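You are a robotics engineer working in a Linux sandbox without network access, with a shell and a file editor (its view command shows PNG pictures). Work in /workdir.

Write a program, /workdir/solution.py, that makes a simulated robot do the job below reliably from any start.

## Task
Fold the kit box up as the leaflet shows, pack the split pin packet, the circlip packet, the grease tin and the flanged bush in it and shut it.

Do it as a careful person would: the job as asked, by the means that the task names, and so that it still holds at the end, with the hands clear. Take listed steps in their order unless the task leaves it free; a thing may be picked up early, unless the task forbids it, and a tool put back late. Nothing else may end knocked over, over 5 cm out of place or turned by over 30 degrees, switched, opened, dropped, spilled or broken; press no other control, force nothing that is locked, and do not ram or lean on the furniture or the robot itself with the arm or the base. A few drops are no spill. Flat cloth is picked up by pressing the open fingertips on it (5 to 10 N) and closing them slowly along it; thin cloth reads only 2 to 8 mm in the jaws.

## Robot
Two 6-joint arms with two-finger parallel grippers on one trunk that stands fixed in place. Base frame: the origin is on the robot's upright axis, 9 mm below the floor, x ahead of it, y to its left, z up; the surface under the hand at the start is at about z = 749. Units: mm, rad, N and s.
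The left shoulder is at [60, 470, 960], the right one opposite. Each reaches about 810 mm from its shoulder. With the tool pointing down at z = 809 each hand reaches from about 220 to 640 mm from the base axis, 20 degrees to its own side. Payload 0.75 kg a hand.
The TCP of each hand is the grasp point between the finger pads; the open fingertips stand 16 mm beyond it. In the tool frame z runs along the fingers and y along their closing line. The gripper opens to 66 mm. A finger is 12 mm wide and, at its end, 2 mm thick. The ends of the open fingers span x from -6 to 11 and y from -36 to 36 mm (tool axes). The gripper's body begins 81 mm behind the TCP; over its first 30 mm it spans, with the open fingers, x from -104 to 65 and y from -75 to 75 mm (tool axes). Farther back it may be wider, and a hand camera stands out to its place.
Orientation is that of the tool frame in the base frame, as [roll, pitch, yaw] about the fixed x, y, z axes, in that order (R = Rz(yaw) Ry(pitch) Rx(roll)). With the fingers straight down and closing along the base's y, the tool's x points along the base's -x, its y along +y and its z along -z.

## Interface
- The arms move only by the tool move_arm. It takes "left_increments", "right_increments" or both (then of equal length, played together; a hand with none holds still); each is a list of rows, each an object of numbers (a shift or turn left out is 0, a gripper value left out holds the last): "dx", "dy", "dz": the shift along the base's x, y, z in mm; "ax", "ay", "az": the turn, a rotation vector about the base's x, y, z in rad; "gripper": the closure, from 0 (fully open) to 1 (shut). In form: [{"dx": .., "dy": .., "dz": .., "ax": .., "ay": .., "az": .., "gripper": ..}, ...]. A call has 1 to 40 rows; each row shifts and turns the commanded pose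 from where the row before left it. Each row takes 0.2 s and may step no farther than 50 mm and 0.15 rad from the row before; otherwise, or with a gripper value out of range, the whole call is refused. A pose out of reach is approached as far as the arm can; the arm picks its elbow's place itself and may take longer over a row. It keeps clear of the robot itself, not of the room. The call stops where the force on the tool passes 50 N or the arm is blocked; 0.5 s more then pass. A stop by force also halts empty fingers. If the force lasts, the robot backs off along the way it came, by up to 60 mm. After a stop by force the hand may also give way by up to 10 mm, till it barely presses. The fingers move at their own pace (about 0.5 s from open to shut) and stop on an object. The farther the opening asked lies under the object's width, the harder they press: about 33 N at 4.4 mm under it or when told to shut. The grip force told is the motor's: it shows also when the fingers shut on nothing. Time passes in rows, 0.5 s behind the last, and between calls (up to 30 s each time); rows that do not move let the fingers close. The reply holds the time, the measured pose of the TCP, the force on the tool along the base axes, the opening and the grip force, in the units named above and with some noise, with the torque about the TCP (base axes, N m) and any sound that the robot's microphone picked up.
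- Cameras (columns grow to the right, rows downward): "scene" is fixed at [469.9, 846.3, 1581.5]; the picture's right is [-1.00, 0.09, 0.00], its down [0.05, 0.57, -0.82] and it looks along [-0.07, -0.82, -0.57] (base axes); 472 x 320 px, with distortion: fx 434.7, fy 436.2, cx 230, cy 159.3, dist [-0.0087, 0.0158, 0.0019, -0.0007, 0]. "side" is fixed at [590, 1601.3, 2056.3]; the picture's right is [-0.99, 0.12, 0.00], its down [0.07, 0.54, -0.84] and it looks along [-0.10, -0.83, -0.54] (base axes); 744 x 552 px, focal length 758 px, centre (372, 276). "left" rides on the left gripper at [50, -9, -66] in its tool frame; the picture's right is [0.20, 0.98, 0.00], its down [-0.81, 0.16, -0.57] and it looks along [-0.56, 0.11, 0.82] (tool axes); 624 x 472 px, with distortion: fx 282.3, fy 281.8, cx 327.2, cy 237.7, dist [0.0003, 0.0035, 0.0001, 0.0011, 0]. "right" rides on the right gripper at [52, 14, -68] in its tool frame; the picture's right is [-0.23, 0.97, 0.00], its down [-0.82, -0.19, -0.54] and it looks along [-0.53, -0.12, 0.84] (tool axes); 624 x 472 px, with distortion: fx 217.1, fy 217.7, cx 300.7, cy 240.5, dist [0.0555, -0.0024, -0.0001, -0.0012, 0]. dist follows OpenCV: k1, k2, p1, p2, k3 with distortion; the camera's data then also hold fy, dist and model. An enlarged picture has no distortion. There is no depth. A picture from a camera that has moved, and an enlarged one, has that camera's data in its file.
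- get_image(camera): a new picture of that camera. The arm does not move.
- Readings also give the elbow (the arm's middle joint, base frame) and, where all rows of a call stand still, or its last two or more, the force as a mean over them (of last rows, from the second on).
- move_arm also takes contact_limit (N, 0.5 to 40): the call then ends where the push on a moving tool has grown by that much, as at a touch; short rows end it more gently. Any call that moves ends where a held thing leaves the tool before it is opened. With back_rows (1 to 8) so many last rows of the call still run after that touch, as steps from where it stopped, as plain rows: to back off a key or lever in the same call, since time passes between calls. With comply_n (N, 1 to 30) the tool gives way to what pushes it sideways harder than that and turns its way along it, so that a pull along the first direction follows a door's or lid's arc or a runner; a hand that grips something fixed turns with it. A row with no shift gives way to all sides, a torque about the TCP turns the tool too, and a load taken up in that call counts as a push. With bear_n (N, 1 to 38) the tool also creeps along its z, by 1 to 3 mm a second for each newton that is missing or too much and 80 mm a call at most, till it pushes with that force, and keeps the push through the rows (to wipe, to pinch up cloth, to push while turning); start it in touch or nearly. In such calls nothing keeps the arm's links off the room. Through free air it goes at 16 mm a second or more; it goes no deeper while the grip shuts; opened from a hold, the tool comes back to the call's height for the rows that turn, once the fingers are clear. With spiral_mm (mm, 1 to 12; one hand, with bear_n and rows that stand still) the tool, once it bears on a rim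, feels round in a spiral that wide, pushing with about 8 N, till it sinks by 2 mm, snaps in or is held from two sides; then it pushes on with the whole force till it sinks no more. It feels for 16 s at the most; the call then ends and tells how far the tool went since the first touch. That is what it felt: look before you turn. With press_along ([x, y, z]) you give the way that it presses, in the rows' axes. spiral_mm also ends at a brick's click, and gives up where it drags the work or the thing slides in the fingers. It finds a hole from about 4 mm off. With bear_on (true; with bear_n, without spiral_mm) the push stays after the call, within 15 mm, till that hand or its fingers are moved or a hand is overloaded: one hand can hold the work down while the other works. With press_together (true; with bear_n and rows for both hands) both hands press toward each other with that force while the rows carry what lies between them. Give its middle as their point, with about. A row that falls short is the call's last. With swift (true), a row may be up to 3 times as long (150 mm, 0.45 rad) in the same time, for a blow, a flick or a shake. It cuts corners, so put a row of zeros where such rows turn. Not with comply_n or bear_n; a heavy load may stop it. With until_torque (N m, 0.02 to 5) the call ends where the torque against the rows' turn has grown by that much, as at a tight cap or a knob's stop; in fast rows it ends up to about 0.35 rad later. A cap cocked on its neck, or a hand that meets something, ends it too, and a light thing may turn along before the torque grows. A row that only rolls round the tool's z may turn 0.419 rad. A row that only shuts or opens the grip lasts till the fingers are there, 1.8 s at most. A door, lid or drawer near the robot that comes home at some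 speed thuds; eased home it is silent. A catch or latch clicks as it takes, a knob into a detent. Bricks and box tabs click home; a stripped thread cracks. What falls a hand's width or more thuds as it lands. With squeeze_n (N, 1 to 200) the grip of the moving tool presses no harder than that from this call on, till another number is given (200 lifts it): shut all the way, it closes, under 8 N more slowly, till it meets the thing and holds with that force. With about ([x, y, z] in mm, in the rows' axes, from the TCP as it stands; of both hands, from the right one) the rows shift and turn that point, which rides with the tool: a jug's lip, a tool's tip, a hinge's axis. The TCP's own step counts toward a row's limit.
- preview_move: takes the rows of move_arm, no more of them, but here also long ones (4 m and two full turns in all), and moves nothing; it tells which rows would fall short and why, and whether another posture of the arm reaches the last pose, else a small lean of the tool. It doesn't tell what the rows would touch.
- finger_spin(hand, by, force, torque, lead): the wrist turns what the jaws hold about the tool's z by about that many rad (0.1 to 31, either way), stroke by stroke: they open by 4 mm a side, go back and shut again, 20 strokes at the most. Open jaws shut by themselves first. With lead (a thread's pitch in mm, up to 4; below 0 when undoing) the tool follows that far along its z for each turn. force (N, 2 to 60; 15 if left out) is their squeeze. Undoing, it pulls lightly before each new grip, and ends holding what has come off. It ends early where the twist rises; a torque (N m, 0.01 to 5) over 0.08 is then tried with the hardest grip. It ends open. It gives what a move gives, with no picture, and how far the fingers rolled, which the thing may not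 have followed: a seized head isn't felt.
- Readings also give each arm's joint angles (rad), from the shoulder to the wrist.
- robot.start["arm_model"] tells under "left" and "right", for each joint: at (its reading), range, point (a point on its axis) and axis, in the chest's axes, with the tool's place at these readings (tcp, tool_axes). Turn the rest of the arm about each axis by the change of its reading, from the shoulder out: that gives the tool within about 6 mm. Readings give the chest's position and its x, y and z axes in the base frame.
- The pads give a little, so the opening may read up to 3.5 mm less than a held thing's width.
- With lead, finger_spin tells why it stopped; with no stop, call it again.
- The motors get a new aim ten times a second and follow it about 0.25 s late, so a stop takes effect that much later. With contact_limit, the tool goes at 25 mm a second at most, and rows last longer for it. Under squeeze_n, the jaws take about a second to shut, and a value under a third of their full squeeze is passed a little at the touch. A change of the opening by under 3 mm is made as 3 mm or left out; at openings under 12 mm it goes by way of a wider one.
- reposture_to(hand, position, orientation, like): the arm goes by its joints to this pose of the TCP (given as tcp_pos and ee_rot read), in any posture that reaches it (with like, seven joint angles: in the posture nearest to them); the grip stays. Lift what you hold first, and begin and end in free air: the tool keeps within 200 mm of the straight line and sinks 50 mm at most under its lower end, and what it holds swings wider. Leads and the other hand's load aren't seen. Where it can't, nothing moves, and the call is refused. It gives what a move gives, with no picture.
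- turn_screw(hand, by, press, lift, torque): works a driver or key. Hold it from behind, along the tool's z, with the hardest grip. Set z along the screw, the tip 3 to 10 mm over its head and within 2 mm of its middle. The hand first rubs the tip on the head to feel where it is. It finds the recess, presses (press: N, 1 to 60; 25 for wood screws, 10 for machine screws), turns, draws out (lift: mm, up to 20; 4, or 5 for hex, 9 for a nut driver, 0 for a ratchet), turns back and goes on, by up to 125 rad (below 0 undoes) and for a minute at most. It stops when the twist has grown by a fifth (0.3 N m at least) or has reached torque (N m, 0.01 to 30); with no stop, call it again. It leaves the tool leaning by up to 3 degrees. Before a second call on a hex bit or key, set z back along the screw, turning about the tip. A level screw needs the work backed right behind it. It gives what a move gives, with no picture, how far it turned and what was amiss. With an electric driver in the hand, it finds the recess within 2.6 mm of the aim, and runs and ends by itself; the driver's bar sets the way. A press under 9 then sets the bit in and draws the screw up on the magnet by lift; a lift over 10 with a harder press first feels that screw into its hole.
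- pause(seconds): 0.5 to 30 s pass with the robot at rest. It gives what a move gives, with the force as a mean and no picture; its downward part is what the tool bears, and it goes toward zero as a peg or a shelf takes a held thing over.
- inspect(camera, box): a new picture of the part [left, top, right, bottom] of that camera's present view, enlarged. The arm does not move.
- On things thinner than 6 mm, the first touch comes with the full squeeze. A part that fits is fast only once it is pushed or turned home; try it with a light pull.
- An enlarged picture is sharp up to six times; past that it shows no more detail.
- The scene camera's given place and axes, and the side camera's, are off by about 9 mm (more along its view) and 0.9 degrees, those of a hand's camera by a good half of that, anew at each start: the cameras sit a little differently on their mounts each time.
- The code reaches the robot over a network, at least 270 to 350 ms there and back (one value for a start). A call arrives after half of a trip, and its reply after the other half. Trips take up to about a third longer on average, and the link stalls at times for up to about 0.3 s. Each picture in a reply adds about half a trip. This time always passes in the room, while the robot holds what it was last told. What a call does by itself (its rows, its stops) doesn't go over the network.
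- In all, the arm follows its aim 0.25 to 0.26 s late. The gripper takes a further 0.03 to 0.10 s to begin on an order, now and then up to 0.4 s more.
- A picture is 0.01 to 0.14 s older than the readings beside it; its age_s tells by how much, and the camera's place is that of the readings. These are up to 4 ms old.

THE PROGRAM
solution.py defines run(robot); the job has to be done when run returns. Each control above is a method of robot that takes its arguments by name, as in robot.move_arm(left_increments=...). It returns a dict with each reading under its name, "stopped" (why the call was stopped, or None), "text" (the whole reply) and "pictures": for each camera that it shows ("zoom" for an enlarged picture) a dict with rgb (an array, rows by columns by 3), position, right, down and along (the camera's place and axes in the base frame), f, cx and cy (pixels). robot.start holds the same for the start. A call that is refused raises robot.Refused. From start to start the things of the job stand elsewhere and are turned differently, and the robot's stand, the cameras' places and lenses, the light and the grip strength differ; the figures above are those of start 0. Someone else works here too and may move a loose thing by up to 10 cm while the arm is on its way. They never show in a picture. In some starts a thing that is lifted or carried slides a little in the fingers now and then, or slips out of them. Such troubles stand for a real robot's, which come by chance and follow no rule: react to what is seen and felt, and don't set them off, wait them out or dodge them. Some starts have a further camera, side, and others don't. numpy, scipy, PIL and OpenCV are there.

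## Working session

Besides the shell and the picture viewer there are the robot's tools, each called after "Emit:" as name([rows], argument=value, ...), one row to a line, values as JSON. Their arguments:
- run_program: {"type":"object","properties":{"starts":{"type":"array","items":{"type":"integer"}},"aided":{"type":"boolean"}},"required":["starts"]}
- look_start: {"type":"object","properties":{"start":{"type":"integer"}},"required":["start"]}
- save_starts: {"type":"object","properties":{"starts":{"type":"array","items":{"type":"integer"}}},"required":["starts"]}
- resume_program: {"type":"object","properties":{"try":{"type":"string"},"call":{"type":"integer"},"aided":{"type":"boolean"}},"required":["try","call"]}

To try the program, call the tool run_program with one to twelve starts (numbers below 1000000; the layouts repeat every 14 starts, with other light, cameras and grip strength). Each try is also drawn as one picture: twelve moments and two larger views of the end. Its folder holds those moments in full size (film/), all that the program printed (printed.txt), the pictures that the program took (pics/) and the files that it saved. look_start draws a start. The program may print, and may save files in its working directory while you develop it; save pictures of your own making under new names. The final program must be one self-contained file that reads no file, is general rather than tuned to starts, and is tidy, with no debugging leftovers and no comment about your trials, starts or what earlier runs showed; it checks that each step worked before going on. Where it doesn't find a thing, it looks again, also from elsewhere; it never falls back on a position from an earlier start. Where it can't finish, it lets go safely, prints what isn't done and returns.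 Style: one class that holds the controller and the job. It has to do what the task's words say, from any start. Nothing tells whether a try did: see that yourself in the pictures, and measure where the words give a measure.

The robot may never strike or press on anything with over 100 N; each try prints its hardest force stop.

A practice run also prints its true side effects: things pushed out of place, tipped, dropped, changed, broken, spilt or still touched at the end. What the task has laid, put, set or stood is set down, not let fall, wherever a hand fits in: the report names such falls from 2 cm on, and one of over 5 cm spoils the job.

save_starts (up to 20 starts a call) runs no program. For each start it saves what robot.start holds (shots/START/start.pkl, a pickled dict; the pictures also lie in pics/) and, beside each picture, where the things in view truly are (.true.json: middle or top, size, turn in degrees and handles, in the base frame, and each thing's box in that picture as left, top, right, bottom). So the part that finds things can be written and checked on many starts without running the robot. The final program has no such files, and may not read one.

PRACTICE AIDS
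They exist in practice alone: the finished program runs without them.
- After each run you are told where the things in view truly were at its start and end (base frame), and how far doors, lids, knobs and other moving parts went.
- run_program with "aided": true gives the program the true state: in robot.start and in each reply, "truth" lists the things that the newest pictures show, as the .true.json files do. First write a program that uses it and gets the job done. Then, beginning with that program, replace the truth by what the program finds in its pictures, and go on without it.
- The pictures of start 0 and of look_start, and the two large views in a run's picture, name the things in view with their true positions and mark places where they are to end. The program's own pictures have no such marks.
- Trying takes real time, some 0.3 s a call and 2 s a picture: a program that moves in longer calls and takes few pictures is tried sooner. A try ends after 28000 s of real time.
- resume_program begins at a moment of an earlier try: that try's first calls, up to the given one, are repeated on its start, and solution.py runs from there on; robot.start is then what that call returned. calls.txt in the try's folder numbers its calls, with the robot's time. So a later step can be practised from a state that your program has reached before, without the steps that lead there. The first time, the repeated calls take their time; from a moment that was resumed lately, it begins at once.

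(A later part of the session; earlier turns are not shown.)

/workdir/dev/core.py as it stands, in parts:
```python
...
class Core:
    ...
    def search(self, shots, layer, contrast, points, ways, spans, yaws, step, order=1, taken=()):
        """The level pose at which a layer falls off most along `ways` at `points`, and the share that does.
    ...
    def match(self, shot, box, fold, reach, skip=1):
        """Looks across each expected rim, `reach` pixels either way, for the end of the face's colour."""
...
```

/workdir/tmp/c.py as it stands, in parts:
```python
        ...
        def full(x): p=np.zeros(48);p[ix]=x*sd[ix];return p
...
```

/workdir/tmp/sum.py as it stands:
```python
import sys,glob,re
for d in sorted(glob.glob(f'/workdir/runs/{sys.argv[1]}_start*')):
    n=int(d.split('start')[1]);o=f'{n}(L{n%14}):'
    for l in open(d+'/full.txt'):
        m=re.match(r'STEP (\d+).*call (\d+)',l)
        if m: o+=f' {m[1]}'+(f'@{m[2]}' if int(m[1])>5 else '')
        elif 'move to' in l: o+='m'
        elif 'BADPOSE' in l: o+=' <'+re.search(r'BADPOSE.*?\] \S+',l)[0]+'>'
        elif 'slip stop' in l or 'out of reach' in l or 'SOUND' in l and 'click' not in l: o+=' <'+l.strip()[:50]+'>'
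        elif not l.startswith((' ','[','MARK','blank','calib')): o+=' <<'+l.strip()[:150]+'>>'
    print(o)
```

Emit:
run_program(starts=[141,143,146,147,149,151,152,153], aided=true)

```text
start 141: the program ran to its end; ended at 1737 s after 837 calls; force stops 0; side effects: none; picture: runs/078_start141/film.png
truly, at the start (base frame, mm): kit box middle [300.0, -205.0, 748.0], turned -140.0 degrees; split pin packet middle [506.0, 13.0, 759.0], turned 25.0 degrees; kit box inside top [301.0, -207.0, 749.0], turned -140.0 degrees; circlip packet middle [454.0, -49.0, 759.0], turned 122.0 degrees; grease tin middle [459.0, 66.0, 759.0], turned -58.0 degrees; flanged bush middle [370.0, 21.0, 758.0], turned 106.0 degrees; kit box lid middle [420.0, -349.0, 748.0], turned to 0.0 degrees (shut 90.0, open 0.0); kit box back wall middle [362.0, -279.0, 748.0], turned to -0.0 degrees (shut 90.0, open 0.0); kit box left lid wing middle [511.0, -277.0, 748.0], turned to 0.0 degrees (shut 90.0, open 0.0); kit box left back ear middle [458.0, -198.0, 748.0], turned to 0.0 degrees (shut 90.0, open 0.0); kit box lid flap middle [476.0, -415.0, 748.0], turned to 0.0 degrees (shut 90.0, open 0.0); kit box right lid wing middle [334.0, -425.0, 748.0], turned to 0.0 degrees (shut 90.0, open 0.0); kit box right back ear middle [265.0, -359.0, 748.0], turned to 0.0 degrees (shut 90.0, open 0.0); kit box left side middle [397.0, -124.0, 748.0], turned to 0.0 degrees (shut 90.0, open 0.0); kit box left front ear middle [334.0, -50.0, 748.0], turned to -0.0 degrees (shut 90.0, open 0.0); kit box inner wall middle [203.0, -89.0, 748.0], turned to -0.0 degrees (shut 90.0, open 0.0)
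truly, at the end (base frame, mm): kit box middle [332.0, -197.0, 748.0], turned -131.0 degrees; split pin packet middle [349.0, -190.0, 758.0], turned -26.0 degrees; kit box inside top [333.0, -199.0, 749.0], turned -131.0 degrees; circlip packet middle [293.0, -248.0, 759.0], turned -22.0 degrees; grease tin middle [347.0, -240.0, 758.0], turned -179.0 degrees; flanged bush middle [294.0, -207.0, 758.0], turned -156.0 degrees; kit box lid flap middle [491.0, -334.0, 871.0], turned to 55.8 degrees (shut 90.0, open 0.0); kit box left lid wing middle [511.0, -228.0, 819.0], turned to 102.5 degrees (shut 90.0, open 0.0); kit box lid middle [459.0, -306.0, 804.0], turned to 35.0 degrees (shut 90.0, open 0.0); kit box right lid wing middle [389.0, -370.0, 819.0], turned to 98.9 degrees (shut 90.0, open 0.0); kit box wall top middle [280.0, -153.0, 797.0], turned to 81.4 degrees (shut 90.0, open 0.0); kit box left back ear middle [436.0, -188.0, 773.0], turned to 80.3 degrees (shut 90.0, open 0.0); kit box right back ear middle [339.0, -302.0, 773.0], turned to 79.3 degrees (shut 90.0, open 0.0); kit box back wall middle [405.0, -260.0, 752.0], turned to 10.3 degrees (shut 90.0, open 0.0); kit box left side middle [398.0, -120.0, 772.0], turned to 88.8 degrees (shut 90.0, open 0.0); kit box right side middle [266.0, -275.0, 772.0], turned to 88.8 degrees (shut 90.0, open 0.0)
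truly, parts that move: kit box lid turns from 90 (shut) to 0 (open) degrees: 0 at the start, -0.8 to 70.3 on the way, 35 at the end; kit box back wall turns from 90 (shut) to 0 (open) degrees: -0 at the start, -0.7 to 90.5 on the way, 10.3 at the end; kit box left lid wing turns from 90 (shut) to 0 (open) degrees: 0 at the start, 0 to 172 on the way, 102.5 at the end; kit box left back ear turns from 90 (shut) to 0 (open) degrees: 0 at the start, -3.9 to 138.5 on the way, 80.3 at the end; kit box lid flap turns from 90 (shut) to 0 (open) degrees: 0 at the start, 0 to 98.7 on the way, 55.8 at the end; kit box right lid wing turns from 90 (shut) to 0 (open) degrees: 0 at the start, 0 to 172 on the way, 98.9 at the end; kit box right back ear turns from 90 (shut) to 0 (open) degrees: 0 at the start, -3.7 to 136.9 on the way, 79.3 at the end; kit box left side turns from 90 (shut) to 0 (open) degrees: 0 at the start, 0 to 137.2 on the way, 88.8 at the end
fold the left wing: the right hand has no hold
fold the left wing: the right hand has no hold
FAILED fold the left wing

start 143: the program ran to its end; ended at 1729 s after 869 calls; force stops 1, the hardest at 52 N; side effects: none; picture: runs/078_start143/film.png
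truly, at the start (base frame, mm): kit box middle [308.0, -150.0, 736.0], turned -95.0 degrees; split pin packet middle [407.0, 177.0, 747.0], turned 70.0 degrees; kit box inside top [309.0, -150.0, 737.0], turned -95.0 degrees; circlip packet middle [417.0, 73.0, 747.0], turned -16.0 degrees; grease tin middle [333.0, 55.0, 747.0], turned -41.0 degrees; flanged bush middle [296.0, 137.0, 747.0], turned 53.0 degrees; kit box back wall middle [404.0, -158.0, 736.0], turned to -0.0 degrees (shut 90.0, open 0.0); kit box right back ear middle [393.0, -283.0, 736.0], turned to 0.0 degrees (shut 90.0, open 0.0); service kit tray middle [354.0, 123.0, 741.0], turned -80.0 degrees; kit box right side middle [297.0, -276.0, 736.0], turned to 0.0 degrees (shut 90.0, open 0.0); kit box lid middle [494.0, -165.0, 736.0], turned to -0.0 degrees (shut 90.0, open 0.0); kit box right lid wing middle [488.0, -281.0, 736.0], turned to 0.0 degrees (shut 90.0, open 0.0); kit box left back ear middle [413.0, -32.0, 736.0], turned to 0.0 degrees (shut 90.0, open 0.0); kit box front wall middle [212.0, -142.0, 736.0], turned to -0.0 degrees (shut 90.0, open 0.0); kit box left side middle [318.0, -24.0, 736.0], turned to 0.0 degrees (shut 90.0, open 0.0); kit box left lid wing middle [507.0, -50.0, 736.0], turned to 0.0 degrees (shut 90.0, open 0.0)
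truly, at the end (base frame, mm): kit box middle [341.0, -109.0, 736.0], turned -146.0 degrees; split pin packet middle [388.0, -83.0, 746.0], turned 130.0 degrees; kit box inside top [342.0, -110.0, 737.0], turned -146.0 degrees; circlip packet middle [302.0, -145.0, 746.0], turned -57.0 degrees; grease tin middle [358.0, -136.0, 746.0], turned -107.0 degrees; flanged bush middle [328.0, -91.0, 746.0], turned 108.0 degrees; kit box lid middle [345.0, -115.0, 785.0], turned to 92.3 degrees (shut 90.0, open 0.0); kit box back wall middle [381.0, -169.0, 760.0], turned to 87.4 degrees (shut 90.0, open 0.0); kit box wall top middle [303.0, -52.0, 785.0], turned to 86.4 degrees (shut 90.0, open 0.0); kit box left back ear middle [441.0, -124.0, 761.0], turned to 89.4 degrees (shut 90.0, open 0.0); kit box right back ear middle [317.0, -207.0, 761.0], turned to 89.4 degrees (shut 90.0, open 0.0); kit box left lid wing middle [420.0, -60.0, 767.0], turned to 101.8 degrees (shut 90.0, open 0.0); kit box right lid wing middle [265.0, -164.0, 767.0], turned to 101.5 degrees (shut 90.0, open 0.0); kit box lid flap middle [307.0, -59.0, 765.0], turned to 87.3 degrees (shut 90.0, open 0.0); kit box left side middle [425.0, -52.0, 760.0], turned to 89.2 degrees (shut 90.0, open 0.0); kit box inner wall middle [305.0, -55.0, 761.0], turned to 92.7 degrees (shut 90.0, open 0.0)
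truly, parts that move: kit box back wall turns from 90 (shut) to 0 (open) degrees: -0 at the start, -0.7 to 90.5 on the way, 87.4 at the end; kit box right back ear turns from 90 (shut) to 0 (open) degrees: 0 at the start, -3.2 to 137.1 on the way, 89.4 at the end; kit box right side turns from 90 (shut) to 0 (open) degrees: 0 at the start, 0 to 136.7 on the way, 89.2 at the end; kit box lid turns from 90 (shut) to 0 (open) degrees: -0 at the start, -0.4 to 92.3 on the way, 92.3 at the end; kit box right lid wing turns from 90 (shut) to 0 (open) degrees: 0 at the start, 0 to 172 on the way, 101.5 at the end; kit box left back ear turns from 90 (shut) to 0 (open) degrees: 0 at the start, -3.8 to 137.7 on the way, 89.4 at the end; kit box front wall turns from 90 (shut) to 0 (open) degrees: -0 at the start, -0.4 to 92.8 on the way, 89.4 at the end; kit box left side turns from 90 (shut) to 0 (open) degrees: 0 at the start, 0 to 137.1 on the way, 89.2 at the end
fold the right wing: the right hand has no room {'limits': 30}
fold the right wing: the right hand has no room {'limits': 30}
fold the right wing: the right hand has no room {'limits': 30}
FAILED fold the right wing

start 146: the program ran to its end; ended at 1910 s after 933 calls; force stops 1, the hardest at 51 N; side effects: none; picture: runs/078_start146/film.png
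truly, at the start (base frame, mm): kit box middle [302.0, -199.0, 747.0], turned -142.0 degrees; split pin packet middle [549.0, 12.0, 758.0], turned 42.0 degrees; kit box inside top [303.0, -200.0, 748.0], turned -142.0 degrees; circlip packet middle [476.0, -65.0, 758.0], turned 83.0 degrees; grease tin middle [420.0, 16.0, 758.0], turned 122.0 degrees; flanged bush middle [469.0, 54.0, 758.0], turned 75.0 degrees; kit box back wall middle [361.0, -275.0, 747.0], turned to -0.0 degrees (shut 90.0, open 0.0); kit box left back ear middle [461.0, -197.0, 747.0], turned to 0.0 degrees (shut 90.0, open 0.0); kit box left side middle [402.0, -121.0, 747.0], turned to 0.0 degrees (shut 90.0, open 0.0); kit box lid middle [417.0, -347.0, 747.0], turned to 0.0 degrees (shut 90.0, open 0.0); kit box right back ear middle [261.0, -351.0, 747.0], turned to 0.0 degrees (shut 90.0, open 0.0); kit box right side middle [203.0, -276.0, 747.0], turned to 0.0 degrees (shut 90.0, open 0.0); kit box front wall middle [243.0, -122.0, 747.0], turned to -0.0 degrees (shut 90.0, open 0.0); kit box left lid wing middle [510.0, -278.0, 747.0], turned to 0.0 degrees (shut 90.0, open 0.0); kit box wall top middle [226.0, -100.0, 747.0], turned to -0.0 degrees (shut 90.0, open 0.0); kit box right lid wing middle [328.0, -420.0, 747.0], turned to 0.0 degrees (shut 90.0, open 0.0)
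truly, at the end (base frame, mm): kit box middle [337.0, -241.0, 747.0], turned -108.0 degrees; split pin packet middle [351.0, -191.0, 757.0], turned -14.0 degrees; kit box inside top [339.0, -242.0, 748.0], turned -108.0 degrees; circlip packet middle [318.0, -291.0, 757.0], turned 162.0 degrees; grease tin middle [367.0, -248.0, 757.0], turned -5.0 degrees; flanged bush middle [307.0, -231.0, 757.0], turned 176.0 degrees; kit box lid flap middle [403.0, -262.0, 924.0], turned to 64.3 degrees (shut 90.0, open 0.0); kit box wall top middle [272.0, -221.0, 796.0], turned to 90.0 degrees (shut 90.0, open 0.0); kit box inner wall middle [276.0, -222.0, 772.0], turned to 89.2 degrees (shut 90.0, open 0.0); kit box front wall middle [269.0, -220.0, 772.0], turned to 89.4 degrees (shut 90.0, open 0.0); kit box lid middle [428.0, -270.0, 851.0], turned to 46.0 degrees (shut 90.0, open 0.0); kit box right lid wing middle [383.0, -353.0, 852.0], turned to 102.4 degrees (shut 90.0, open 0.0); kit box left front ear middle [294.0, -152.0, 771.0], turned to 89.6 degrees (shut 90.0, open 0.0); kit box right side middle [307.0, -338.0, 772.0], turned to 91.4 degrees (shut 90.0, open 0.0); kit box left lid wing middle [439.0, -176.0, 852.0], turned to 102.7 degrees (shut 90.0, open 0.0); kit box left side middle [368.0, -145.0, 772.0], turned to 91.3 degrees (shut 90.0, open 0.0)
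truly, parts that move: kit box back wall turns from 90 (shut) to 0 (open) degrees: -0 at the start, -1.1 to 90.5 on the way, 77.9 at the end; kit box left back ear turns from 90 (shut) to 0 (open) degrees: 0 at the start, -2.5 to 137.7 on the way, 88.6 at the end; kit box left side turns from 90 (shut) to 0 (open) degrees: 0 at the start, 0 to 136.2 on the way, 91.3 at the end; kit box lid turns from 90 (shut) to 0 (open) degrees: 0 at the start, -1.6 to 80.3 on the way, 46 at the end; kit box right back ear turns from 90 (shut) to 0 (open) degrees: 0 at the start, -2.4 to 137.5 on the way, 88.6 at the end; kit box right side turns from 90 (shut) to 0 (open) degrees: 0 at the start, 0 to 136.2 on the way, 91.4 at the end; kit box front wall turns from 90 (shut) to 0 (open) degrees: -0 at the start, -1 to 92.8 on the way, 89.4 at the end; kit box left lid wing turns from 90 (shut) to 0 (open) degrees: 0 at the start, 0 to 172 on the way, 102.7 at the end
lock the front wall: a move was stopped in row 13 (right hand): the force on the tool passed its limit at 51 N
shut the lid: the lid is stuck
shut the lid: the lid is stuck
FAILED shut the lid

start 147: the program ran to its end; ended at 1621 s after 767 calls; force stops 1, the hardest at 53 N; side effects: none; picture: runs/078_start147/film.png
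truly, at the start (base frame, mm): kit box middle [355.0, -266.0, 735.0], turned -106.0 degrees; split pin packet middle [442.0, 47.0, 747.0], turned -49.0 degrees; kit box inside top [356.0, -266.0, 736.0], turned -106.0 degrees; circlip packet middle [422.0, -54.0, 746.0], turned -52.0 degrees; grease tin middle [349.0, 63.0, 746.0], turned 75.0 degrees; flanged bush middle [318.0, -21.0, 747.0], turned -143.0 degrees; service kit tray middle [393.0, 4.0, 740.0], turned -103.0 degrees; kit box left front ear middle [295.0, -118.0, 735.0], turned to -0.0 degrees (shut 90.0, open 0.0); kit box left side middle [389.0, -144.0, 735.0], turned to 0.0 degrees (shut 90.0, open 0.0); kit box back wall middle [447.0, -292.0, 735.0], turned to -0.0 degrees (shut 90.0, open 0.0); kit box left back ear middle [481.0, -170.0, 735.0], turned to 0.0 degrees (shut 90.0, open 0.0); kit box right back ear middle [413.0, -413.0, 735.0], turned to 0.0 degrees (shut 90.0, open 0.0); kit box right side middle [320.0, -387.0, 735.0], turned to 0.0 degrees (shut 90.0, open 0.0); kit box lid middle [535.0, -317.0, 735.0], turned to 0.0 degrees (shut 90.0, open 0.0); kit box right lid wing middle [506.0, -429.0, 735.0], turned to 0.0 degrees (shut 90.0, open 0.0); kit box front wall middle [262.0, -239.0, 735.0], turned to -0.0 degrees (shut 90.0, open 0.0)
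truly, at the end (base frame, mm): kit box middle [278.0, -180.0, 735.0], turned -110.0 degrees; split pin packet middle [299.0, -133.0, 746.0], turned -27.0 degrees; kit box inside top [280.0, -180.0, 736.0], turned -110.0 degrees; circlip packet middle [265.0, -234.0, 745.0], turned 166.0 degrees; grease tin middle [309.0, -190.0, 745.0], turned -55.0 degrees; flanged bush middle [261.0, -176.0, 746.0], turned 166.0 degrees; kit box lid flap middle [342.0, -203.0, 923.0], turned to 0.2 degrees (shut 90.0, open 0.0); kit box lid middle [360.0, -209.0, 838.0], turned to 51.4 degrees (shut 90.0, open 0.0); kit box left lid wing middle [375.0, -116.0, 837.0], turned to 102.9 degrees (shut 90.0, open 0.0); kit box right lid wing middle [312.0, -291.0, 837.0], turned to 102.4 degrees (shut 90.0, open 0.0); kit box back wall middle [360.0, -209.0, 754.0], turned to 51.4 degrees (shut 90.0, open 0.0); kit box wall top middle [213.0, -157.0, 784.0], turned to 86.8 degrees (shut 90.0, open 0.0); kit box left back ear middle [368.0, -134.0, 759.0], turned to 88.3 degrees (shut 90.0, open 0.0); kit box right back ear middle [318.0, -272.0, 759.0], turned to 88.3 degrees (shut 90.0, open 0.0); kit box left side middle [312.0, -85.0, 760.0], turned to 91.5 degrees (shut 90.0, open 0.0); kit box right side middle [244.0, -275.0, 760.0], turned to 91.5 degrees (shut 90.0, open 0.0)
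truly, parts that move: kit box left front ear turns from 90 (shut) to 0 (open) degrees: -0 at the start, -3 to 136.2 on the way, 89.6 at the end; kit box left side turns from 90 (shut) to 0 (open) degrees: 0 at the start, 0 to 136.6 on the way, 91.5 at the end; kit box back wall turns from 90 (shut) to 0 (open) degrees: -0 at the start, -1.5 to 90.5 on the way, 51.4 at the end; kit box left back ear turns from 90 (shut) to 0 (open) degrees: 0 at the start, -3.1 to 137.6 on the way, 88.3 at the end; kit box right back ear turns from 90 (shut) to 0 (open) degrees: 0 at the start, -3.8 to 137 on the way, 88.3 at the end; kit box right side turns from 90 (shut) to 0 (open) degrees: 0 at the start, 0 to 137.1 on the way, 91.5 at the end; kit box lid turns from 90 (shut) to 0 (open) degrees: 0 at the start, -1.3 to 90.4 on the way, 51.4 at the end; kit box right lid wing turns from 90 (shut) to 0 (open) degrees: 0 at the start, 0 to 172 on the way, 102.4 at the end
shut the lid: the right hand has no room {'card': 42, 'platform': 32, 'limits': 10, 'wrist': 6}
shut the lid: the right hand has no room {'card': 42, 'platform': 32, 'limits': 10, 'wrist': 6}
shut the lid: the right hand has no room {'card': 42, 'platform': 32, 'limits': 10, 'wrist': 6}
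FAILED shut the lid

start 149: the program ran to its end; ended at 1429 s after 696 calls; force stops 0; side effects: split pin packet was let fall 3 cm into its place; picture: runs/078_start149/film.png
truly, at the start (base frame, mm): kit box middle [357.0, -153.0, 744.0], turned -129.0 degrees; split pin packet middle [605.0, 50.0, 756.0], turned 35.0 degrees; kit box inside top [358.0, -154.0, 746.0], turned -129.0 degrees; circlip packet middle [527.0, -5.0, 756.0], turned -157.0 degrees; grease tin middle [524.0, 129.0, 755.0], turned -94.0 degrees; flanged bush middle [470.0, 72.0, 756.0], turned -56.0 degrees; kit box left front ear middle [360.0, 7.0, 744.0], turned to -0.0 degrees (shut 90.0, open 0.0); service kit tray middle [531.0, 73.0, 749.0], turned -140.0 degrees; kit box front wall middle [282.0, -92.0, 744.0], turned to -0.0 degrees (shut 90.0, open 0.0); kit box wall top middle [260.0, -74.0, 744.0], turned to -0.0 degrees (shut 90.0, open 0.0); kit box inner wall middle [239.0, -57.0, 744.0], turned to -0.0 degrees (shut 90.0, open 0.0); kit box right side middle [277.0, -251.0, 744.0], turned to 0.0 degrees (shut 90.0, open 0.0); kit box back wall middle [432.0, -213.0, 744.0], turned to -0.0 degrees (shut 90.0, open 0.0); kit box left side middle [436.0, -55.0, 744.0], turned to 0.0 degrees (shut 90.0, open 0.0); kit box right back ear middle [352.0, -311.0, 744.0], turned to 0.0 degrees (shut 90.0, open 0.0); kit box left back ear middle [510.0, -115.0, 744.0], turned to 0.0 degrees (shut 90.0, open 0.0)
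truly, at the end (base frame, mm): kit box middle [324.0, -129.0, 744.0], turned -152.0 degrees; split pin packet middle [368.0, -100.0, 755.0], turned -75.0 degrees; kit box inside top [325.0, -130.0, 746.0], turned -152.0 degrees; circlip packet middle [279.0, -162.0, 755.0], turned 116.0 degrees; grease tin middle [339.0, -159.0, 755.0], turned -154.0 degrees; flanged bush middle [470.0, 71.0, 756.0], turned -56.0 degrees; kit box lid flap middle [425.0, -316.0, 882.0], turned to 44.7 degrees (shut 90.0, open 0.0); kit box left lid wing middle [477.0, -217.0, 835.0], turned to 102.8 degrees (shut 90.0, open 0.0); kit box lid middle [400.0, -270.0, 819.0], turned to 0.2 degrees (shut 90.0, open 0.0); kit box right lid wing middle [313.0, -306.0, 835.0], turned to 102.4 degrees (shut 90.0, open 0.0); kit box wall top middle [291.0, -69.0, 793.0], turned to 94.8 degrees (shut 90.0, open 0.0); kit box left back ear middle [422.0, -155.0, 769.0], turned to 86.0 degrees (shut 90.0, open 0.0); kit box back wall middle [367.0, -209.0, 760.0], turned to 40.1 degrees (shut 90.0, open 0.0); kit box right back ear middle [292.0, -226.0, 769.0], turned to 85.8 degrees (shut 90.0, open 0.0); kit box left side middle [413.0, -81.0, 769.0], turned to 89.8 degrees (shut 90.0, open 0.0); kit box right side middle [234.0, -177.0, 769.0], turned to 89.7 degrees (shut 90.0, open 0.0)
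truly, parts that move: kit box left front ear turns from 90 (shut) to 0 (open) degrees: -0 at the start, -3.2 to 135.8 on the way, 89.6 at the end; kit box front wall turns from 90 (shut) to 0 (open) degrees: -0 at the start, -0.4 to 90.5 on the way, 89.4 at the end; kit box wall top turns from 90 (shut) to 0 (open) degrees: -0 at the start, -0.2 to 97 on the way, 94.8 at the end; kit box inner wall turns from 90 (shut) to 0 (open) degrees: -0 at the start, -0 to 106.9 on the way, 84.4 at the end; kit box right side turns from 90 (shut) to 0 (open) degrees: 0 at the start, 0 to 136.1 on the way, 89.7 at the end; kit box back wall turns from 90 (shut) to 0 (open) degrees: -0 at the start, -0.2 to 40.6 on the way, 40.1 at the end; kit box left side turns from 90 (shut) to 0 (open) degrees: 0 at the start, 0 to 136.9 on the way, 89.8 at the end; kit box right back ear turns from 90 (shut) to 0 (open) degrees: 0 at the start, -2.3 to 137.8 on the way, 85.8 at the end
pack part 4 of 4: no part is to be seen
pack part 4 of 4: no part is to be seen
pack part 4 of 4: no part is to be seen
FAILED pack part 4 of 4

start 151: the program ran to its end; ended at 1286 s after 635 calls; force stops 3, the hardest at 57 N; side effects: none; picture: runs/078_start151/film.png
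truly, at the start (base frame, mm): kit box middle [343.0, -208.0, 732.0], turned -101.0 degrees; split pin packet middle [404.0, 72.0, 742.0], turned 59.0 degrees; kit box inside top [345.0, -208.0, 733.0], turned -101.0 degrees; circlip packet middle [377.0, -19.0, 744.0], turned -24.0 degrees; grease tin middle [310.0, 97.0, 743.0], turned 131.0 degrees; flanged bush middle [276.0, 2.0, 743.0], turned 149.0 degrees; kit box back wall middle [438.0, -226.0, 732.0], turned to -0.0 degrees (shut 90.0, open 0.0); kit box front wall middle [248.0, -190.0, 732.0], turned to -0.0 degrees (shut 90.0, open 0.0); service kit tray middle [333.0, 55.0, 737.0], turned -103.0 degrees; kit box right side middle [320.0, -332.0, 732.0], turned to 0.0 degrees (shut 90.0, open 0.0); kit box left side middle [366.0, -84.0, 732.0], turned to 0.0 degrees (shut 90.0, open 0.0); kit box wall top middle [221.0, -185.0, 732.0], turned to -0.0 degrees (shut 90.0, open 0.0); kit box right back ear middle [414.0, -350.0, 732.0], turned to 0.0 degrees (shut 90.0, open 0.0); kit box left back ear middle [460.0, -102.0, 732.0], turned to 0.0 degrees (shut 90.0, open 0.0); kit box right front ear middle [224.0, -314.0, 732.0], turned to -0.0 degrees (shut 90.0, open 0.0); kit box inner wall middle [194.0, -180.0, 732.0], turned to -0.0 degrees (shut 90.0, open 0.0)
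truly, at the end (base frame, mm): kit box middle [347.0, -203.0, 732.0], turned -163.0 degrees; split pin packet middle [404.0, 72.0, 742.0], turned 59.0 degrees; kit box inside top [348.0, -205.0, 733.0], turned -163.0 degrees; circlip packet middle [377.0, -19.0, 744.0], turned -24.0 degrees; grease tin middle [310.0, 97.0, 743.0], turned 131.0 degrees; flanged bush middle [276.0, 2.0, 743.0], turned 149.0 degrees; kit box inner wall middle [325.0, -129.0, 787.0], turned to 47.5 degrees (shut 90.0, open 0.0); kit box left back ear middle [444.0, -251.0, 760.0], turned to 79.1 degrees (shut 90.0, open 0.0); kit box right back ear middle [293.0, -297.0, 760.0], turned to 78.5 degrees (shut 90.0, open 0.0); kit box left side middle [448.0, -173.0, 756.0], turned to 81.1 degrees (shut 90.0, open 0.0); kit box back wall middle [375.0, -296.0, 732.0], turned to -0.0 degrees (shut 90.0, open 0.0); kit box right side middle [246.0, -234.0, 756.0], turned to 81.0 degrees (shut 90.0, open 0.0); kit box wall top middle [318.0, -107.0, 774.0], turned to 55.3 degrees (shut 90.0, open 0.0); kit box left front ear middle [400.0, -111.0, 760.0], turned to 80.6 degrees (shut 90.0, open 0.0); kit box right front ear middle [253.0, -156.0, 760.0], turned to 80.5 degrees (shut 90.0, open 0.0); kit box front wall middle [322.0, -120.0, 751.0], turned to 52.2 degrees (shut 90.0, open 0.0)
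truly, parts that move: kit box back wall turns from 90 (shut) to 0 (open) degrees: -0 at the start, -0.8 to 0.4 on the way, -0 at the end; kit box front wall turns from 90 (shut) to 0 (open) degrees: -0 at the start, -0.3 to 90.6 on the way, 52.2 at the end; kit box right side turns from 90 (shut) to 0 (open) degrees: 0 at the start, 0 to 136.1 on the way, 81 at the end; kit box left side turns from 90 (shut) to 0 (open) degrees: 0 at the start, 0 to 136.2 on the way, 81.1 at the end; kit box wall top turns from 90 (shut) to 0 (open) degrees: -0 at the start, -0.2 to 96.4 on the way, 55.3 at the end; kit box right back ear turns from 90 (shut) to 0 (open) degrees: 0 at the start, -2.3 to 136.7 on the way, 78.5 at the end; kit box left back ear turns from 90 (shut) to 0 (open) degrees: 0 at the start, -2.5 to 137.5 on the way, 79.1 at the end; kit box right front ear turns from 90 (shut) to 0 (open) degrees: -0 at the start, -2.2 to 138.3 on the way, 80.5 at the end
lock the front wall: the tabs did not click
lock the front wall: a move was stopped in row 18 (right hand): the force on the tool passed its limit at 53 N
lock the front wall: a move was stopped in row 19 (right hand): the force on the tool passed its limit at 57 N
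FAILED lock the front wall

start 152: the program ran to its end; ended at 1433 s after 728 calls; force stops 0; side effects: none; picture: runs/078_start152/film.png
truly, at the start (base frame, mm): kit box middle [314.0, -124.0, 733.0], turned -106.0 degrees; split pin packet middle [493.0, 189.0, 745.0], turned -153.0 degrees; kit box inside top [316.0, -125.0, 734.0], turned -106.0 degrees; circlip packet middle [491.0, 112.0, 744.0], turned 10.0 degrees; grease tin middle [369.0, 119.0, 743.0], turned 94.0 degrees; flanged bush middle [357.0, 216.0, 744.0], turned -6.0 degrees; kit box back wall middle [407.0, -151.0, 733.0], turned to -0.0 degrees (shut 90.0, open 0.0); kit box left side middle [350.0, -3.0, 733.0], turned to 0.0 degrees (shut 90.0, open 0.0); kit box front wall middle [222.0, -97.0, 733.0], turned to -0.0 degrees (shut 90.0, open 0.0); kit box left back ear middle [442.0, -30.0, 733.0], turned to 0.0 degrees (shut 90.0, open 0.0); kit box wall top middle [195.0, -89.0, 733.0], turned to -0.0 degrees (shut 90.0, open 0.0); kit box left front ear middle [256.0, 24.0, 733.0], turned to -0.0 degrees (shut 90.0, open 0.0); kit box right side middle [279.0, -245.0, 733.0], turned to 0.0 degrees (shut 90.0, open 0.0); service kit tray middle [431.0, 165.0, 738.0], turned -92.0 degrees; kit box lid middle [494.0, -177.0, 733.0], turned to 0.0 degrees (shut 90.0, open 0.0); kit box inner wall middle [169.0, -81.0, 733.0], turned to -0.0 degrees (shut 90.0, open 0.0)
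truly, at the end (base frame, mm): kit box middle [341.0, -114.0, 733.0], turned -144.0 degrees; split pin packet middle [387.0, -86.0, 744.0], turned -50.0 degrees; kit box inside top [342.0, -116.0, 734.0], turned -144.0 degrees; circlip packet middle [301.0, -147.0, 743.0], turned -60.0 degrees; grease tin middle [355.0, -141.0, 742.0], turned 28.0 degrees; flanged bush middle [357.0, 216.0, 744.0], turned -6.0 degrees; kit box lid flap middle [468.0, -290.0, 865.0], turned to 45.2 degrees (shut 90.0, open 0.0); kit box left lid wing middle [507.0, -184.0, 820.0], turned to 102.8 degrees (shut 90.0, open 0.0); kit box lid middle [436.0, -246.0, 804.0], turned to -0.1 degrees (shut 90.0, open 0.0); kit box right lid wing middle [356.0, -293.0, 820.0], turned to 102.4 degrees (shut 90.0, open 0.0); kit box wall top middle [301.0, -59.0, 781.0], turned to 92.7 degrees (shut 90.0, open 0.0); kit box left back ear middle [442.0, -128.0, 757.0], turned to 85.8 degrees (shut 90.0, open 0.0); kit box back wall middle [395.0, -188.0, 748.0], turned to 38.2 degrees (shut 90.0, open 0.0); kit box right back ear middle [322.0, -215.0, 757.0], turned to 85.7 degrees (shut 90.0, open 0.0); kit box left side middle [424.0, -55.0, 757.0], turned to 89.9 degrees (shut 90.0, open 0.0); kit box right side middle [259.0, -174.0, 757.0], turned to 89.8 degrees (shut 90.0, open 0.0)
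truly, parts that move: kit box back wall turns from 90 (shut) to 0 (open) degrees: -0 at the start, -0.8 to 86.4 on the way, 38.2 at the end; kit box left side turns from 90 (shut) to 0 (open) degrees: 0 at the start, 0 to 136.4 on the way, 89.9 at the end; kit box front wall turns from 90 (shut) to 0 (open) degrees: -0 at the start, -1.1 to 90.5 on the way, 89.4 at the end; kit box left back ear turns from 90 (shut) to 0 (open) degrees: 0 at the start, -2.4 to 137.9 on the way, 85.8 at the end; kit box wall top turns from 90 (shut) to 0 (open) degrees: -0 at the start, -0.1 to 97.7 on the way, 92.7 at the end; kit box left front ear turns from 90 (shut) to 0 (open) degrees: -0 at the start, -2.4 to 137 on the way, 89.6 at the end; kit box right side turns from 90 (shut) to 0 (open) degrees: 0 at the start, 0 to 136.1 on the way, 89.8 at the end; kit box lid turns from 90 (shut) to 0 (open) degrees: 0 at the start, -0.9 to 11.4 on the way, -0.1 at the end
pack part 4 of 4: no part is to be seen
pack part 4 of 4: no part is to be seen
pack part 4 of 4: no part is to be seen
FAILED pack part 4 of 4

start 153: the program ran to its end; ended at 2180 s after 977 calls; force stops 0; side effects: none; picture: runs/078_start153/film.png
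truly, at the start (base frame, mm): kit box middle [362.0, -285.0, 732.0], turned -101.0 degrees; split pin packet middle [444.0, 26.0, 744.0], turned -66.0 degrees; kit box inside top [364.0, -285.0, 733.0], turned -101.0 degrees; circlip packet middle [462.0, -73.0, 743.0], turned 149.0 degrees; grease tin middle [371.0, 33.0, 743.0], turned -152.0 degrees; flanged bush middle [349.0, -57.0, 743.0], turned -143.0 degrees; service kit tray middle [405.0, -4.0, 737.0], turned -95.0 degrees; kit box front wall middle [268.0, -265.0, 732.0], turned to -0.0 degrees (shut 90.0, open 0.0); kit box wall top middle [241.0, -260.0, 732.0], turned to -0.0 degrees (shut 90.0, open 0.0); kit box left side middle [387.0, -161.0, 732.0], turned to 0.0 degrees (shut 90.0, open 0.0); kit box left front ear middle [292.0, -142.0, 732.0], turned to -0.0 degrees (shut 90.0, open 0.0); kit box inner wall middle [214.0, -254.0, 732.0], turned to -0.0 degrees (shut 90.0, open 0.0); kit box back wall middle [457.0, -304.0, 732.0], turned to -0.0 degrees (shut 90.0, open 0.0); kit box right side middle [337.0, -408.0, 732.0], turned to 0.0 degrees (shut 90.0, open 0.0); kit box right front ear middle [242.0, -389.0, 732.0], turned to -0.0 degrees (shut 90.0, open 0.0); kit box left back ear middle [481.0, -180.0, 732.0], turned to 0.0 degrees (shut 90.0, open 0.0)
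truly, at the end (base frame, mm): kit box middle [313.0, -222.0, 732.0], turned -129.0 degrees; split pin packet middle [353.0, -184.0, 743.0], turned -39.0 degrees; kit box inside top [314.0, -223.0, 733.0], turned -129.0 degrees; circlip packet middle [281.0, -267.0, 742.0], turned -43.0 degrees; grease tin middle [337.0, -252.0, 742.0], turned 113.0 degrees; flanged bush middle [295.0, -209.0, 742.0], turned 5.0 degrees; kit box lid flap middle [369.0, -267.0, 912.0], turned to 56.0 degrees (shut 90.0, open 0.0); kit box wall top middle [260.0, -180.0, 781.0], turned to 87.5 degrees (shut 90.0, open 0.0); kit box inner wall middle [263.0, -182.0, 757.0], turned to 91.7 degrees (shut 90.0, open 0.0); kit box lid middle [388.0, -282.0, 836.0], turned to 44.7 degrees (shut 90.0, open 0.0); kit box front wall middle [257.0, -177.0, 756.0], turned to 89.4 degrees (shut 90.0, open 0.0); kit box right lid wing middle [316.0, -344.0, 837.0], turned to 102.5 degrees (shut 90.0, open 0.0); kit box left lid wing middle [432.0, -198.0, 837.0], turned to 102.6 degrees (shut 90.0, open 0.0); kit box left front ear middle [305.0, -123.0, 757.0], turned to 89.6 degrees (shut 90.0, open 0.0); kit box right side middle [249.0, -302.0, 756.0], turned to 89.1 degrees (shut 90.0, open 0.0); kit box left side middle [377.0, -143.0, 756.0], turned to 89.1 degrees (shut 90.0, open 0.0)
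truly, parts that move: kit box front wall turns from 90 (shut) to 0 (open) degrees: -0 at the start, -0.4 to 93.3 on the way, 89.4 at the end; kit box wall top turns from 90 (shut) to 0 (open) degrees: -0 at the start, -0.1 to 96.5 on the way, 87.5 at the end; kit box left side turns from 90 (shut) to 0 (open) degrees: 0 at the start, 0 to 137.2 on the way, 89.1 at the end; kit box left front ear turns from 90 (shut) to 0 (open) degrees: -0 at the start, -3.8 to 136.2 on the way, 89.6 at the end; kit box inner wall turns from 90 (shut) to 0 (open) degrees: -0 at the start, -0.1 to 118.4 on the way, 91.7 at the end; kit box back wall turns from 90 (shut) to 0 (open) degrees: -0 at the start, -0.7 to 90.5 on the way, 50.9 at the end; kit box right side turns from 90 (shut) to 0 (open) degrees: 0 at the start, 0 to 136.9 on the way, 89.1 at the end; kit box right front ear turns from 90 (shut) to 0 (open) degrees: -0 at the start, -3.3 to 135.8 on the way, 89.6 at the end
crease the front wall: the edge did not come up
crease the front wall: the edge did not come up
lock the front wall: the left hand cannot reach
FAILED shut the lid
```

```bash
cd /workdir
python3 tmp/sum.py 078
```

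```text
141(L1): 0mmm 0 1 2m 3 4m 5m 6@340 7@376m 9@444 10@488m 11@550 12@578 13@597 14@616 15@637 15@708 9@770 9@780 <<fold the left wing: the right hand has no hold>> 9@809 <<fold the left wing: the right hand has no hold>> <<FAILED fold the left wing>>
143(L3): 0mmmm 1 2 3m 4 5m 6@278 7@313 <<lock the front wall: a move was stopped in row 13 (right hand): the force on the tool passed its limit at 52 N>> 7@365m 8@432 9@483 10@526m 11@593 12@626 13@655m 14@695m 15@729 8@801 <<fold the right wing: the right hand has no room {'limits': 30}>> 8@824 <<fold the right wing: the right hand has no room {'limits': 30}>> 8@845 <<fold the right wing: the right hand has no room {'limits': 30}>> <<FAILED fold the right wing>>
146(L6): 0mmm 1 2m 3 4 5m <out of reach left> 6@305m 7@347 <<lock the front wall: a move was stopped in row 13 (right hand): the force on the tool passed its limit at 51 N>> 7@407m 9@474m 10@530 11@585 12@611 13@627 14@651 15@668 15@737 <BADPOSE [0.3 8.6] 0.1> <BADPOSE [0.4 7.3] 0.3> <<shut the lid: the lid is stuck>> 15@806 <BADPOSE [0.8 8.2] -0.0> <BADPOSE [0. 7.] 0.3> <<shut the lid: the lid is stuck>> 15@867 <BADPOSE [0. 7.4] 0.0> <BADPOSE [-0.1 7.1] 0.2> <<FAILED shut the lid>>
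147(L7): 0 1m 2m 3 4 5m 6@241m 7@284m 8@353m 9@412 10@454 11@511 12@542 13@557 14@576 15@596m <<shut the lid: a move was stopped in row 3 (right hand): the force on the tool passed its limit at 53 N>> 15@698m <<shut the lid: the right hand has no room {'card': 42, 'platform': 32, 'limits': 10, 'wrist': 6}>> 15@720m <<shut the lid: the right hand has no room {'card': 42, 'platform': 32, 'limits': 10, 'wrist': 6}>> 15@744m <<shut the lid: the right hand has no room {'card': 42, 'platform': 32, 'limits': 10, 'wrist': 6}>> <<FAILED shut the lid>>
149(L9): 0mmmm 0 1 2 3 4 5m 6@273 7@303 8@351 9@395 10@439m 11@500 12@531 13@554 14@577 <<pack part 4 of 4: no part is to be seen>> 14@607 <<pack part 4 of 4: no part is to be seen>> 14@632 <<pack part 4 of 4: no part is to be seen>> 14@663 <<pack part 4 of 4: no part is to be seen>> <<FAILED pack part 4 of 4>>
151(L11): 0 1m 2m 3 4m 5m 6@275m 7@319mmmm <<lock the front wall: a move was stopped in row 16 (right hand): the force on the tool passed its limit at 52 N>> 7@419m <<lock the front wall: the tabs did not click>> 7@510 <<lock the front wall: a move was stopped in row 18 (right hand): the force on the tool passed its limit at 53 N>> 7@573 <<lock the front wall: a move was stopped in row 19 (right hand): the force on the tool passed its limit at 57 N>> <<FAILED lock the front wall>>
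152(L12): 0mm 1 2 3m 4 5 6@251 7@281 <out of reach left> <out of reach left> <BADPOSE [7.4 2. ] 1.7> 8@341 9@390 10@436m 11@504 12@544m 13@582m 14@617 <<pack part 4 of 4: no part is to be seen>> 14@642 <<pack part 4 of 4: no part is to be seen>> 14@668 <<pack part 4 of 4: no part is to be seen>> 14@697 <<pack part 4 of 4: no part is to be seen>> <<FAILED pack part 4 of 4>>
153(L13): <<no fit scene>> 0 1 2m 3m 4 <BADPOSE [-4.8 -5.6] -0.4> 5m <out of reach left> 6@242 <<crease the front wall: the edge did not come up>> 6@278 <<crease the front wall: the edge did not come up>> 6@314 7@345m <<lock the front wall: the left hand cannot reach>> 7@400m <BADPOSE [-2.1 -6.6] -0.5> <BADPOSE [ 0.5 -5.1] 0.2> 8@459 9@505 10@553m 11@616 12@645 13@661m 14@690 15@708 <BADPOSE [-16.7 0.2] 0.1> 15@775m <BADPOSE [ -0.7 -10. ] -0.2> 15@848 <BADPOSE [-1.8 -9.5] -0.4> 15@911 <BADPOSE [ -1.8 -10.2] -0.1> <<FAILED shut the lid>>
```

```bash
cd /workdir; cat > tmp/st.py <<'EOF'
import sys,re,glob
# st.py run step(s) pattern [starts]: lines of full.txt within these steps
steps=sys.argv[2].split(',');pat=re.compile(sys.argv[3])
for d in sorted(glob.glob(f'/workdir/runs/{sys.argv[1]}_start*')):
    n=d.split('start')[1]
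    if sys.argv[4:] and n not in sys.argv[4:]: continue
    on=False;print('==',n)
    for l in open(d+'/full.txt'):
        m=re.match(r'STEP (\d+).*call (\d+)',l)
        if m: on=m[1] in steps or '@'+m[2] in steps
        elif on and pat.search(l):
            l=re.sub(r'-?\d+\.\d*',lambda x:str(round(float(x[0]))) if not x[0].startswith('0.') or len(x[0])<4 else x[0],l)
            print(re.sub(r'\[ ','[',' '.join(l.split())).replace(' y0 t0','').replace(' y-0 t0','').replace('box[0 0 0]','')[:200])
EOF
python3 tmp/st.py 078 @376,@313,@347,@284,@303,@319,@281,@400 'front:|hook:|choose r \(-?1|stopped' | sed 's/| r \[2. [0-9]* [0-9]\] .*//'
```

```text
== 141
choose r (1, 70, 0, -8) thing 18
[403] front:  front=25 inner=4 top=54 | l [-85 -96 69] e[0 0 1] F[1 -1 -5] w66 g1 
[404] front:  Lfe=100 Rfe=100 front=87 inner=7 top=65 | l [-85 -32 88] e[0 0 6] F[-1 -5 9] w65 g0 
choose r (1, 55, 10, 0) thing 10
[419] hook: box[-1 -1 0] Lfe=90 Ls=90 Rfe=90 Rs=90 front=89 inner=55 top=96 | r [56 -61 16] e[1 -5 2] F[0 -3 8] w35 g4
[421] hook: box[-3 4 0] front=90 inner=110 top=70 | r [54 -65 14 ] e[-1 2 2] F[0 2 7] w11 g30
== 143
choose r (1, 70, 0, -8) thing 18
[322] front:  front=22 inner=3 top=66 | l [-84 -96 69] e[1 0 -1 ] F[0 -2 -3] w66 g0 | r [21 12 4 ] e[1 2 0] F[4 0 35] w66 g0
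[323] front: box[-1 1 0] Lfe=102 Rfe=101 front=72 inner=8 top=86 | l [-84 -34 88] e[1 0 5] F[0 -4 11] w65 g0 
[328] front: box[-1 0 0] Lfe=117 Ls=87 Rfe=116 Rs=87 front=82 top=88 | l [-84 -26 84] e[1 -1 0] F[1 -5 8] w65 g0 | r [21 11 4 ] e[1 2 0] F[2 0 34] w66 g0
choose r (1, 70, 10, 0) wrist 12
lock the front wall: a move was stopped in row 13 (right hand): the force on the tool passed its limit at 52 N
== 146
choose r (1, 55, 10, 0) 18
[358] front: box[0 1 0] front=23 inner=3 top=66 | l [-79 -96 69] e[0 -1 0] F[1 -2 -4] w66 g1 | r [50 11 3] e[0 1 0] F[2 -1 26] w65 g0
[359] front: box[0 1 0] Lfe=103 Rfe=107 front=74 inner=7 top=85 | l [-83 -31 86 ] e[-3 2 4 ] F[-2 -4 10] w65 g0 | r [50 11 3] e[0 1 0] F[1 0 25] w65 g0
[364] front:  Lfe=114 Ls=85 Rfe=119 Rs=84 front=81 | l [-82 -24 82] e[-3 0 0] F[-4 -6 10] w65 g0 | r [50 10 3] e[0 1 0] F[2 -1 26] w65 g0
[369] front:  Lfe=111 Rfe=121 front=85 top=83 | l [-83 -20 81] e[-3 0 -1] F[-2 -4 8] w65 g0 | r [50 10 2] e[0 1 -1] F[2 -2 27] w65 g0
choose r (1, 70, 0, 0) 18
lock the front wall: a move was stopped in row 13 (right hand): the force on the tool passed its limit at 51 N
== 147
choose r (-1, 55, 0, 0) limits 15
[306] front:  front=29 inner=4 top=54 | l [-51 -92 66 ] e[2 2 3] F[2 -3 -4] w66 g2 
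[307] front:  Lfe=109 Ls=81 Rfe=108 front=93 inner=6 top=63 | l [-55 -27 82] e[-2 3 5] F[-4 -7 11] w65 g0 
[312] front: box[0 -1 0] Lfe=96 Rfe=95 front=83 top=71 | l [-55 -36 83] e[-2 2 5] F[3 4 7] w65 g0 
choose r (-1, 55, 0, 0) limits 16
[328] hook: box[-1 -1 0] Lfe=90 Ls=90 Rfe=90 Rs=90 front=90 inner=49 top=98 | r [54 -58 16] e[-1 -2 2] F[2 -4 10] w37 g4
[330] hook: box[-2 4 1] Lfe=92 Rfe=92 inner=92 top=75 | r [53 -60 18] e[-2 6 5] F[-2 2 5] w19 g26
== 149
choose r (1, 70, 0, -8) thing 18
[311] front: box[-1 1 0] front=27 inner=3 top=52 | l [-86 -96 70] e[0 1 3] F[-1 -1 -5] w66 g0 
[312] front: box[-1 1 0] Lfe=99 Rfe=99 front=86 inner=7 top=66 | l [-85 -33 89] e[0 0 7] F[1 -4 10] w65 g0 | r [21 12 4 ] e[1 2 0] F[-1 0 27] w66 g0
choose r (1, 55, 10, 0) thing 9
[326] hook: box[-3 -2 0] Lfe=90 Ls=90 Rfe=90 Rs=90 front=89 inner=53 top=97 | r [56 -61 15] e[1 -4 0] F[-1 -1 7] w37 g2
[328] hook: box[-4 6 0] inner=106 top=74 | r [54 -64 13] e[-1 2 1] F[2 2 8] w11 g29
== 151
choose r (1, 40, 10, 0) thing 6
[375] front: box[-1 0 0] front=28 inner=5 top=58 | l [-86 -92 69] e[-1 4 3] F[-1 -2 -4] w66 g0 
[376] front: box[-1 0 0] Lfe=107 Rfe=102 front=88 top=63 | l [-86 -34 88] e[-1 1 4] F[1 -4 10] w64 g0 
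choose r (1, 70, -10, -8) thing 5
lock the front wall: a move was stopped in row 16 (right hand): the force on the tool passed its limit at 52 N
== 152
choose r (1, 70, 0, -8) thing 18
[293] front: box[-1 3 0] y-1 t0 front=22 inner=4 top=58 | l [-86 -95 68 ] e[-1 1 -1] F[0 0 -4] w66 g0 
[294] front: box[-1 4 0] y-1 t0 Lfe=96 Rfe=96 front=80 inner=7 top=72 | l [-85 -36 91] e[0 1 6] F[0 -4 10] w65 g0 | r [20 15 4 ] e[0 5 0] F[2 1 27] w66 g0
[299] front: box[1 0 0] Lfe=103 Rfe=103 front=84 top=74 | l [-82 -36 89] e[0 2 4] F[-1 -3 10] w65 g0 | r [21 11 4 ] e[0 5 0] F[3 1 28] w66 g0
choose r (1, 70, 0, -8) thing 18
[313] hook: box[-5 -3 0] y3 t0 Lfe=90 Ls=90 Rfe=90 Rs=90 front=90 inner=54 top=97 | r [71 -60 18] e[-1 -3 3] F[0 -2 12] w37 g3
[315] hook: box[7 17 0] y-8 t0 Ls=88 Rs=88 inner=109 top=71 | r [67 -63 16 ] e[-4 4 4] F[3 1 14] w12 g33
== 153
choose r (1, 70, 0, -8) thing 18
[420] front: box[1 0 0] Lfe=84 Ls=78 Rfe=84 front=71 | l [-86 -60 94] e[-1 1 3] F[1 -7 2] w66 g0 
[421] front: box[1 0 0] Lfe=102 Ls=80 Rfe=103 front=92 inner=6 top=51 | l [-89 -31 88] e[-4 1 6] F[0 -4 9] w65 g0 
choose r (1, 70, 10, 0) thing 9
[437] hook: box[-1 4 0] y1 t0 Lfe=90 Ls=90 Rfe=90 Rs=90 front=90 inner=60 top=96 | r [70 -57 13] e[0 0 -1] F[1 0 10] w30 g10
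[439] hook: box[-4 9 0] inner=110 top=70 | r [66 -64 13] e[-4 3 1] F[2 3 8] w11 g29
```

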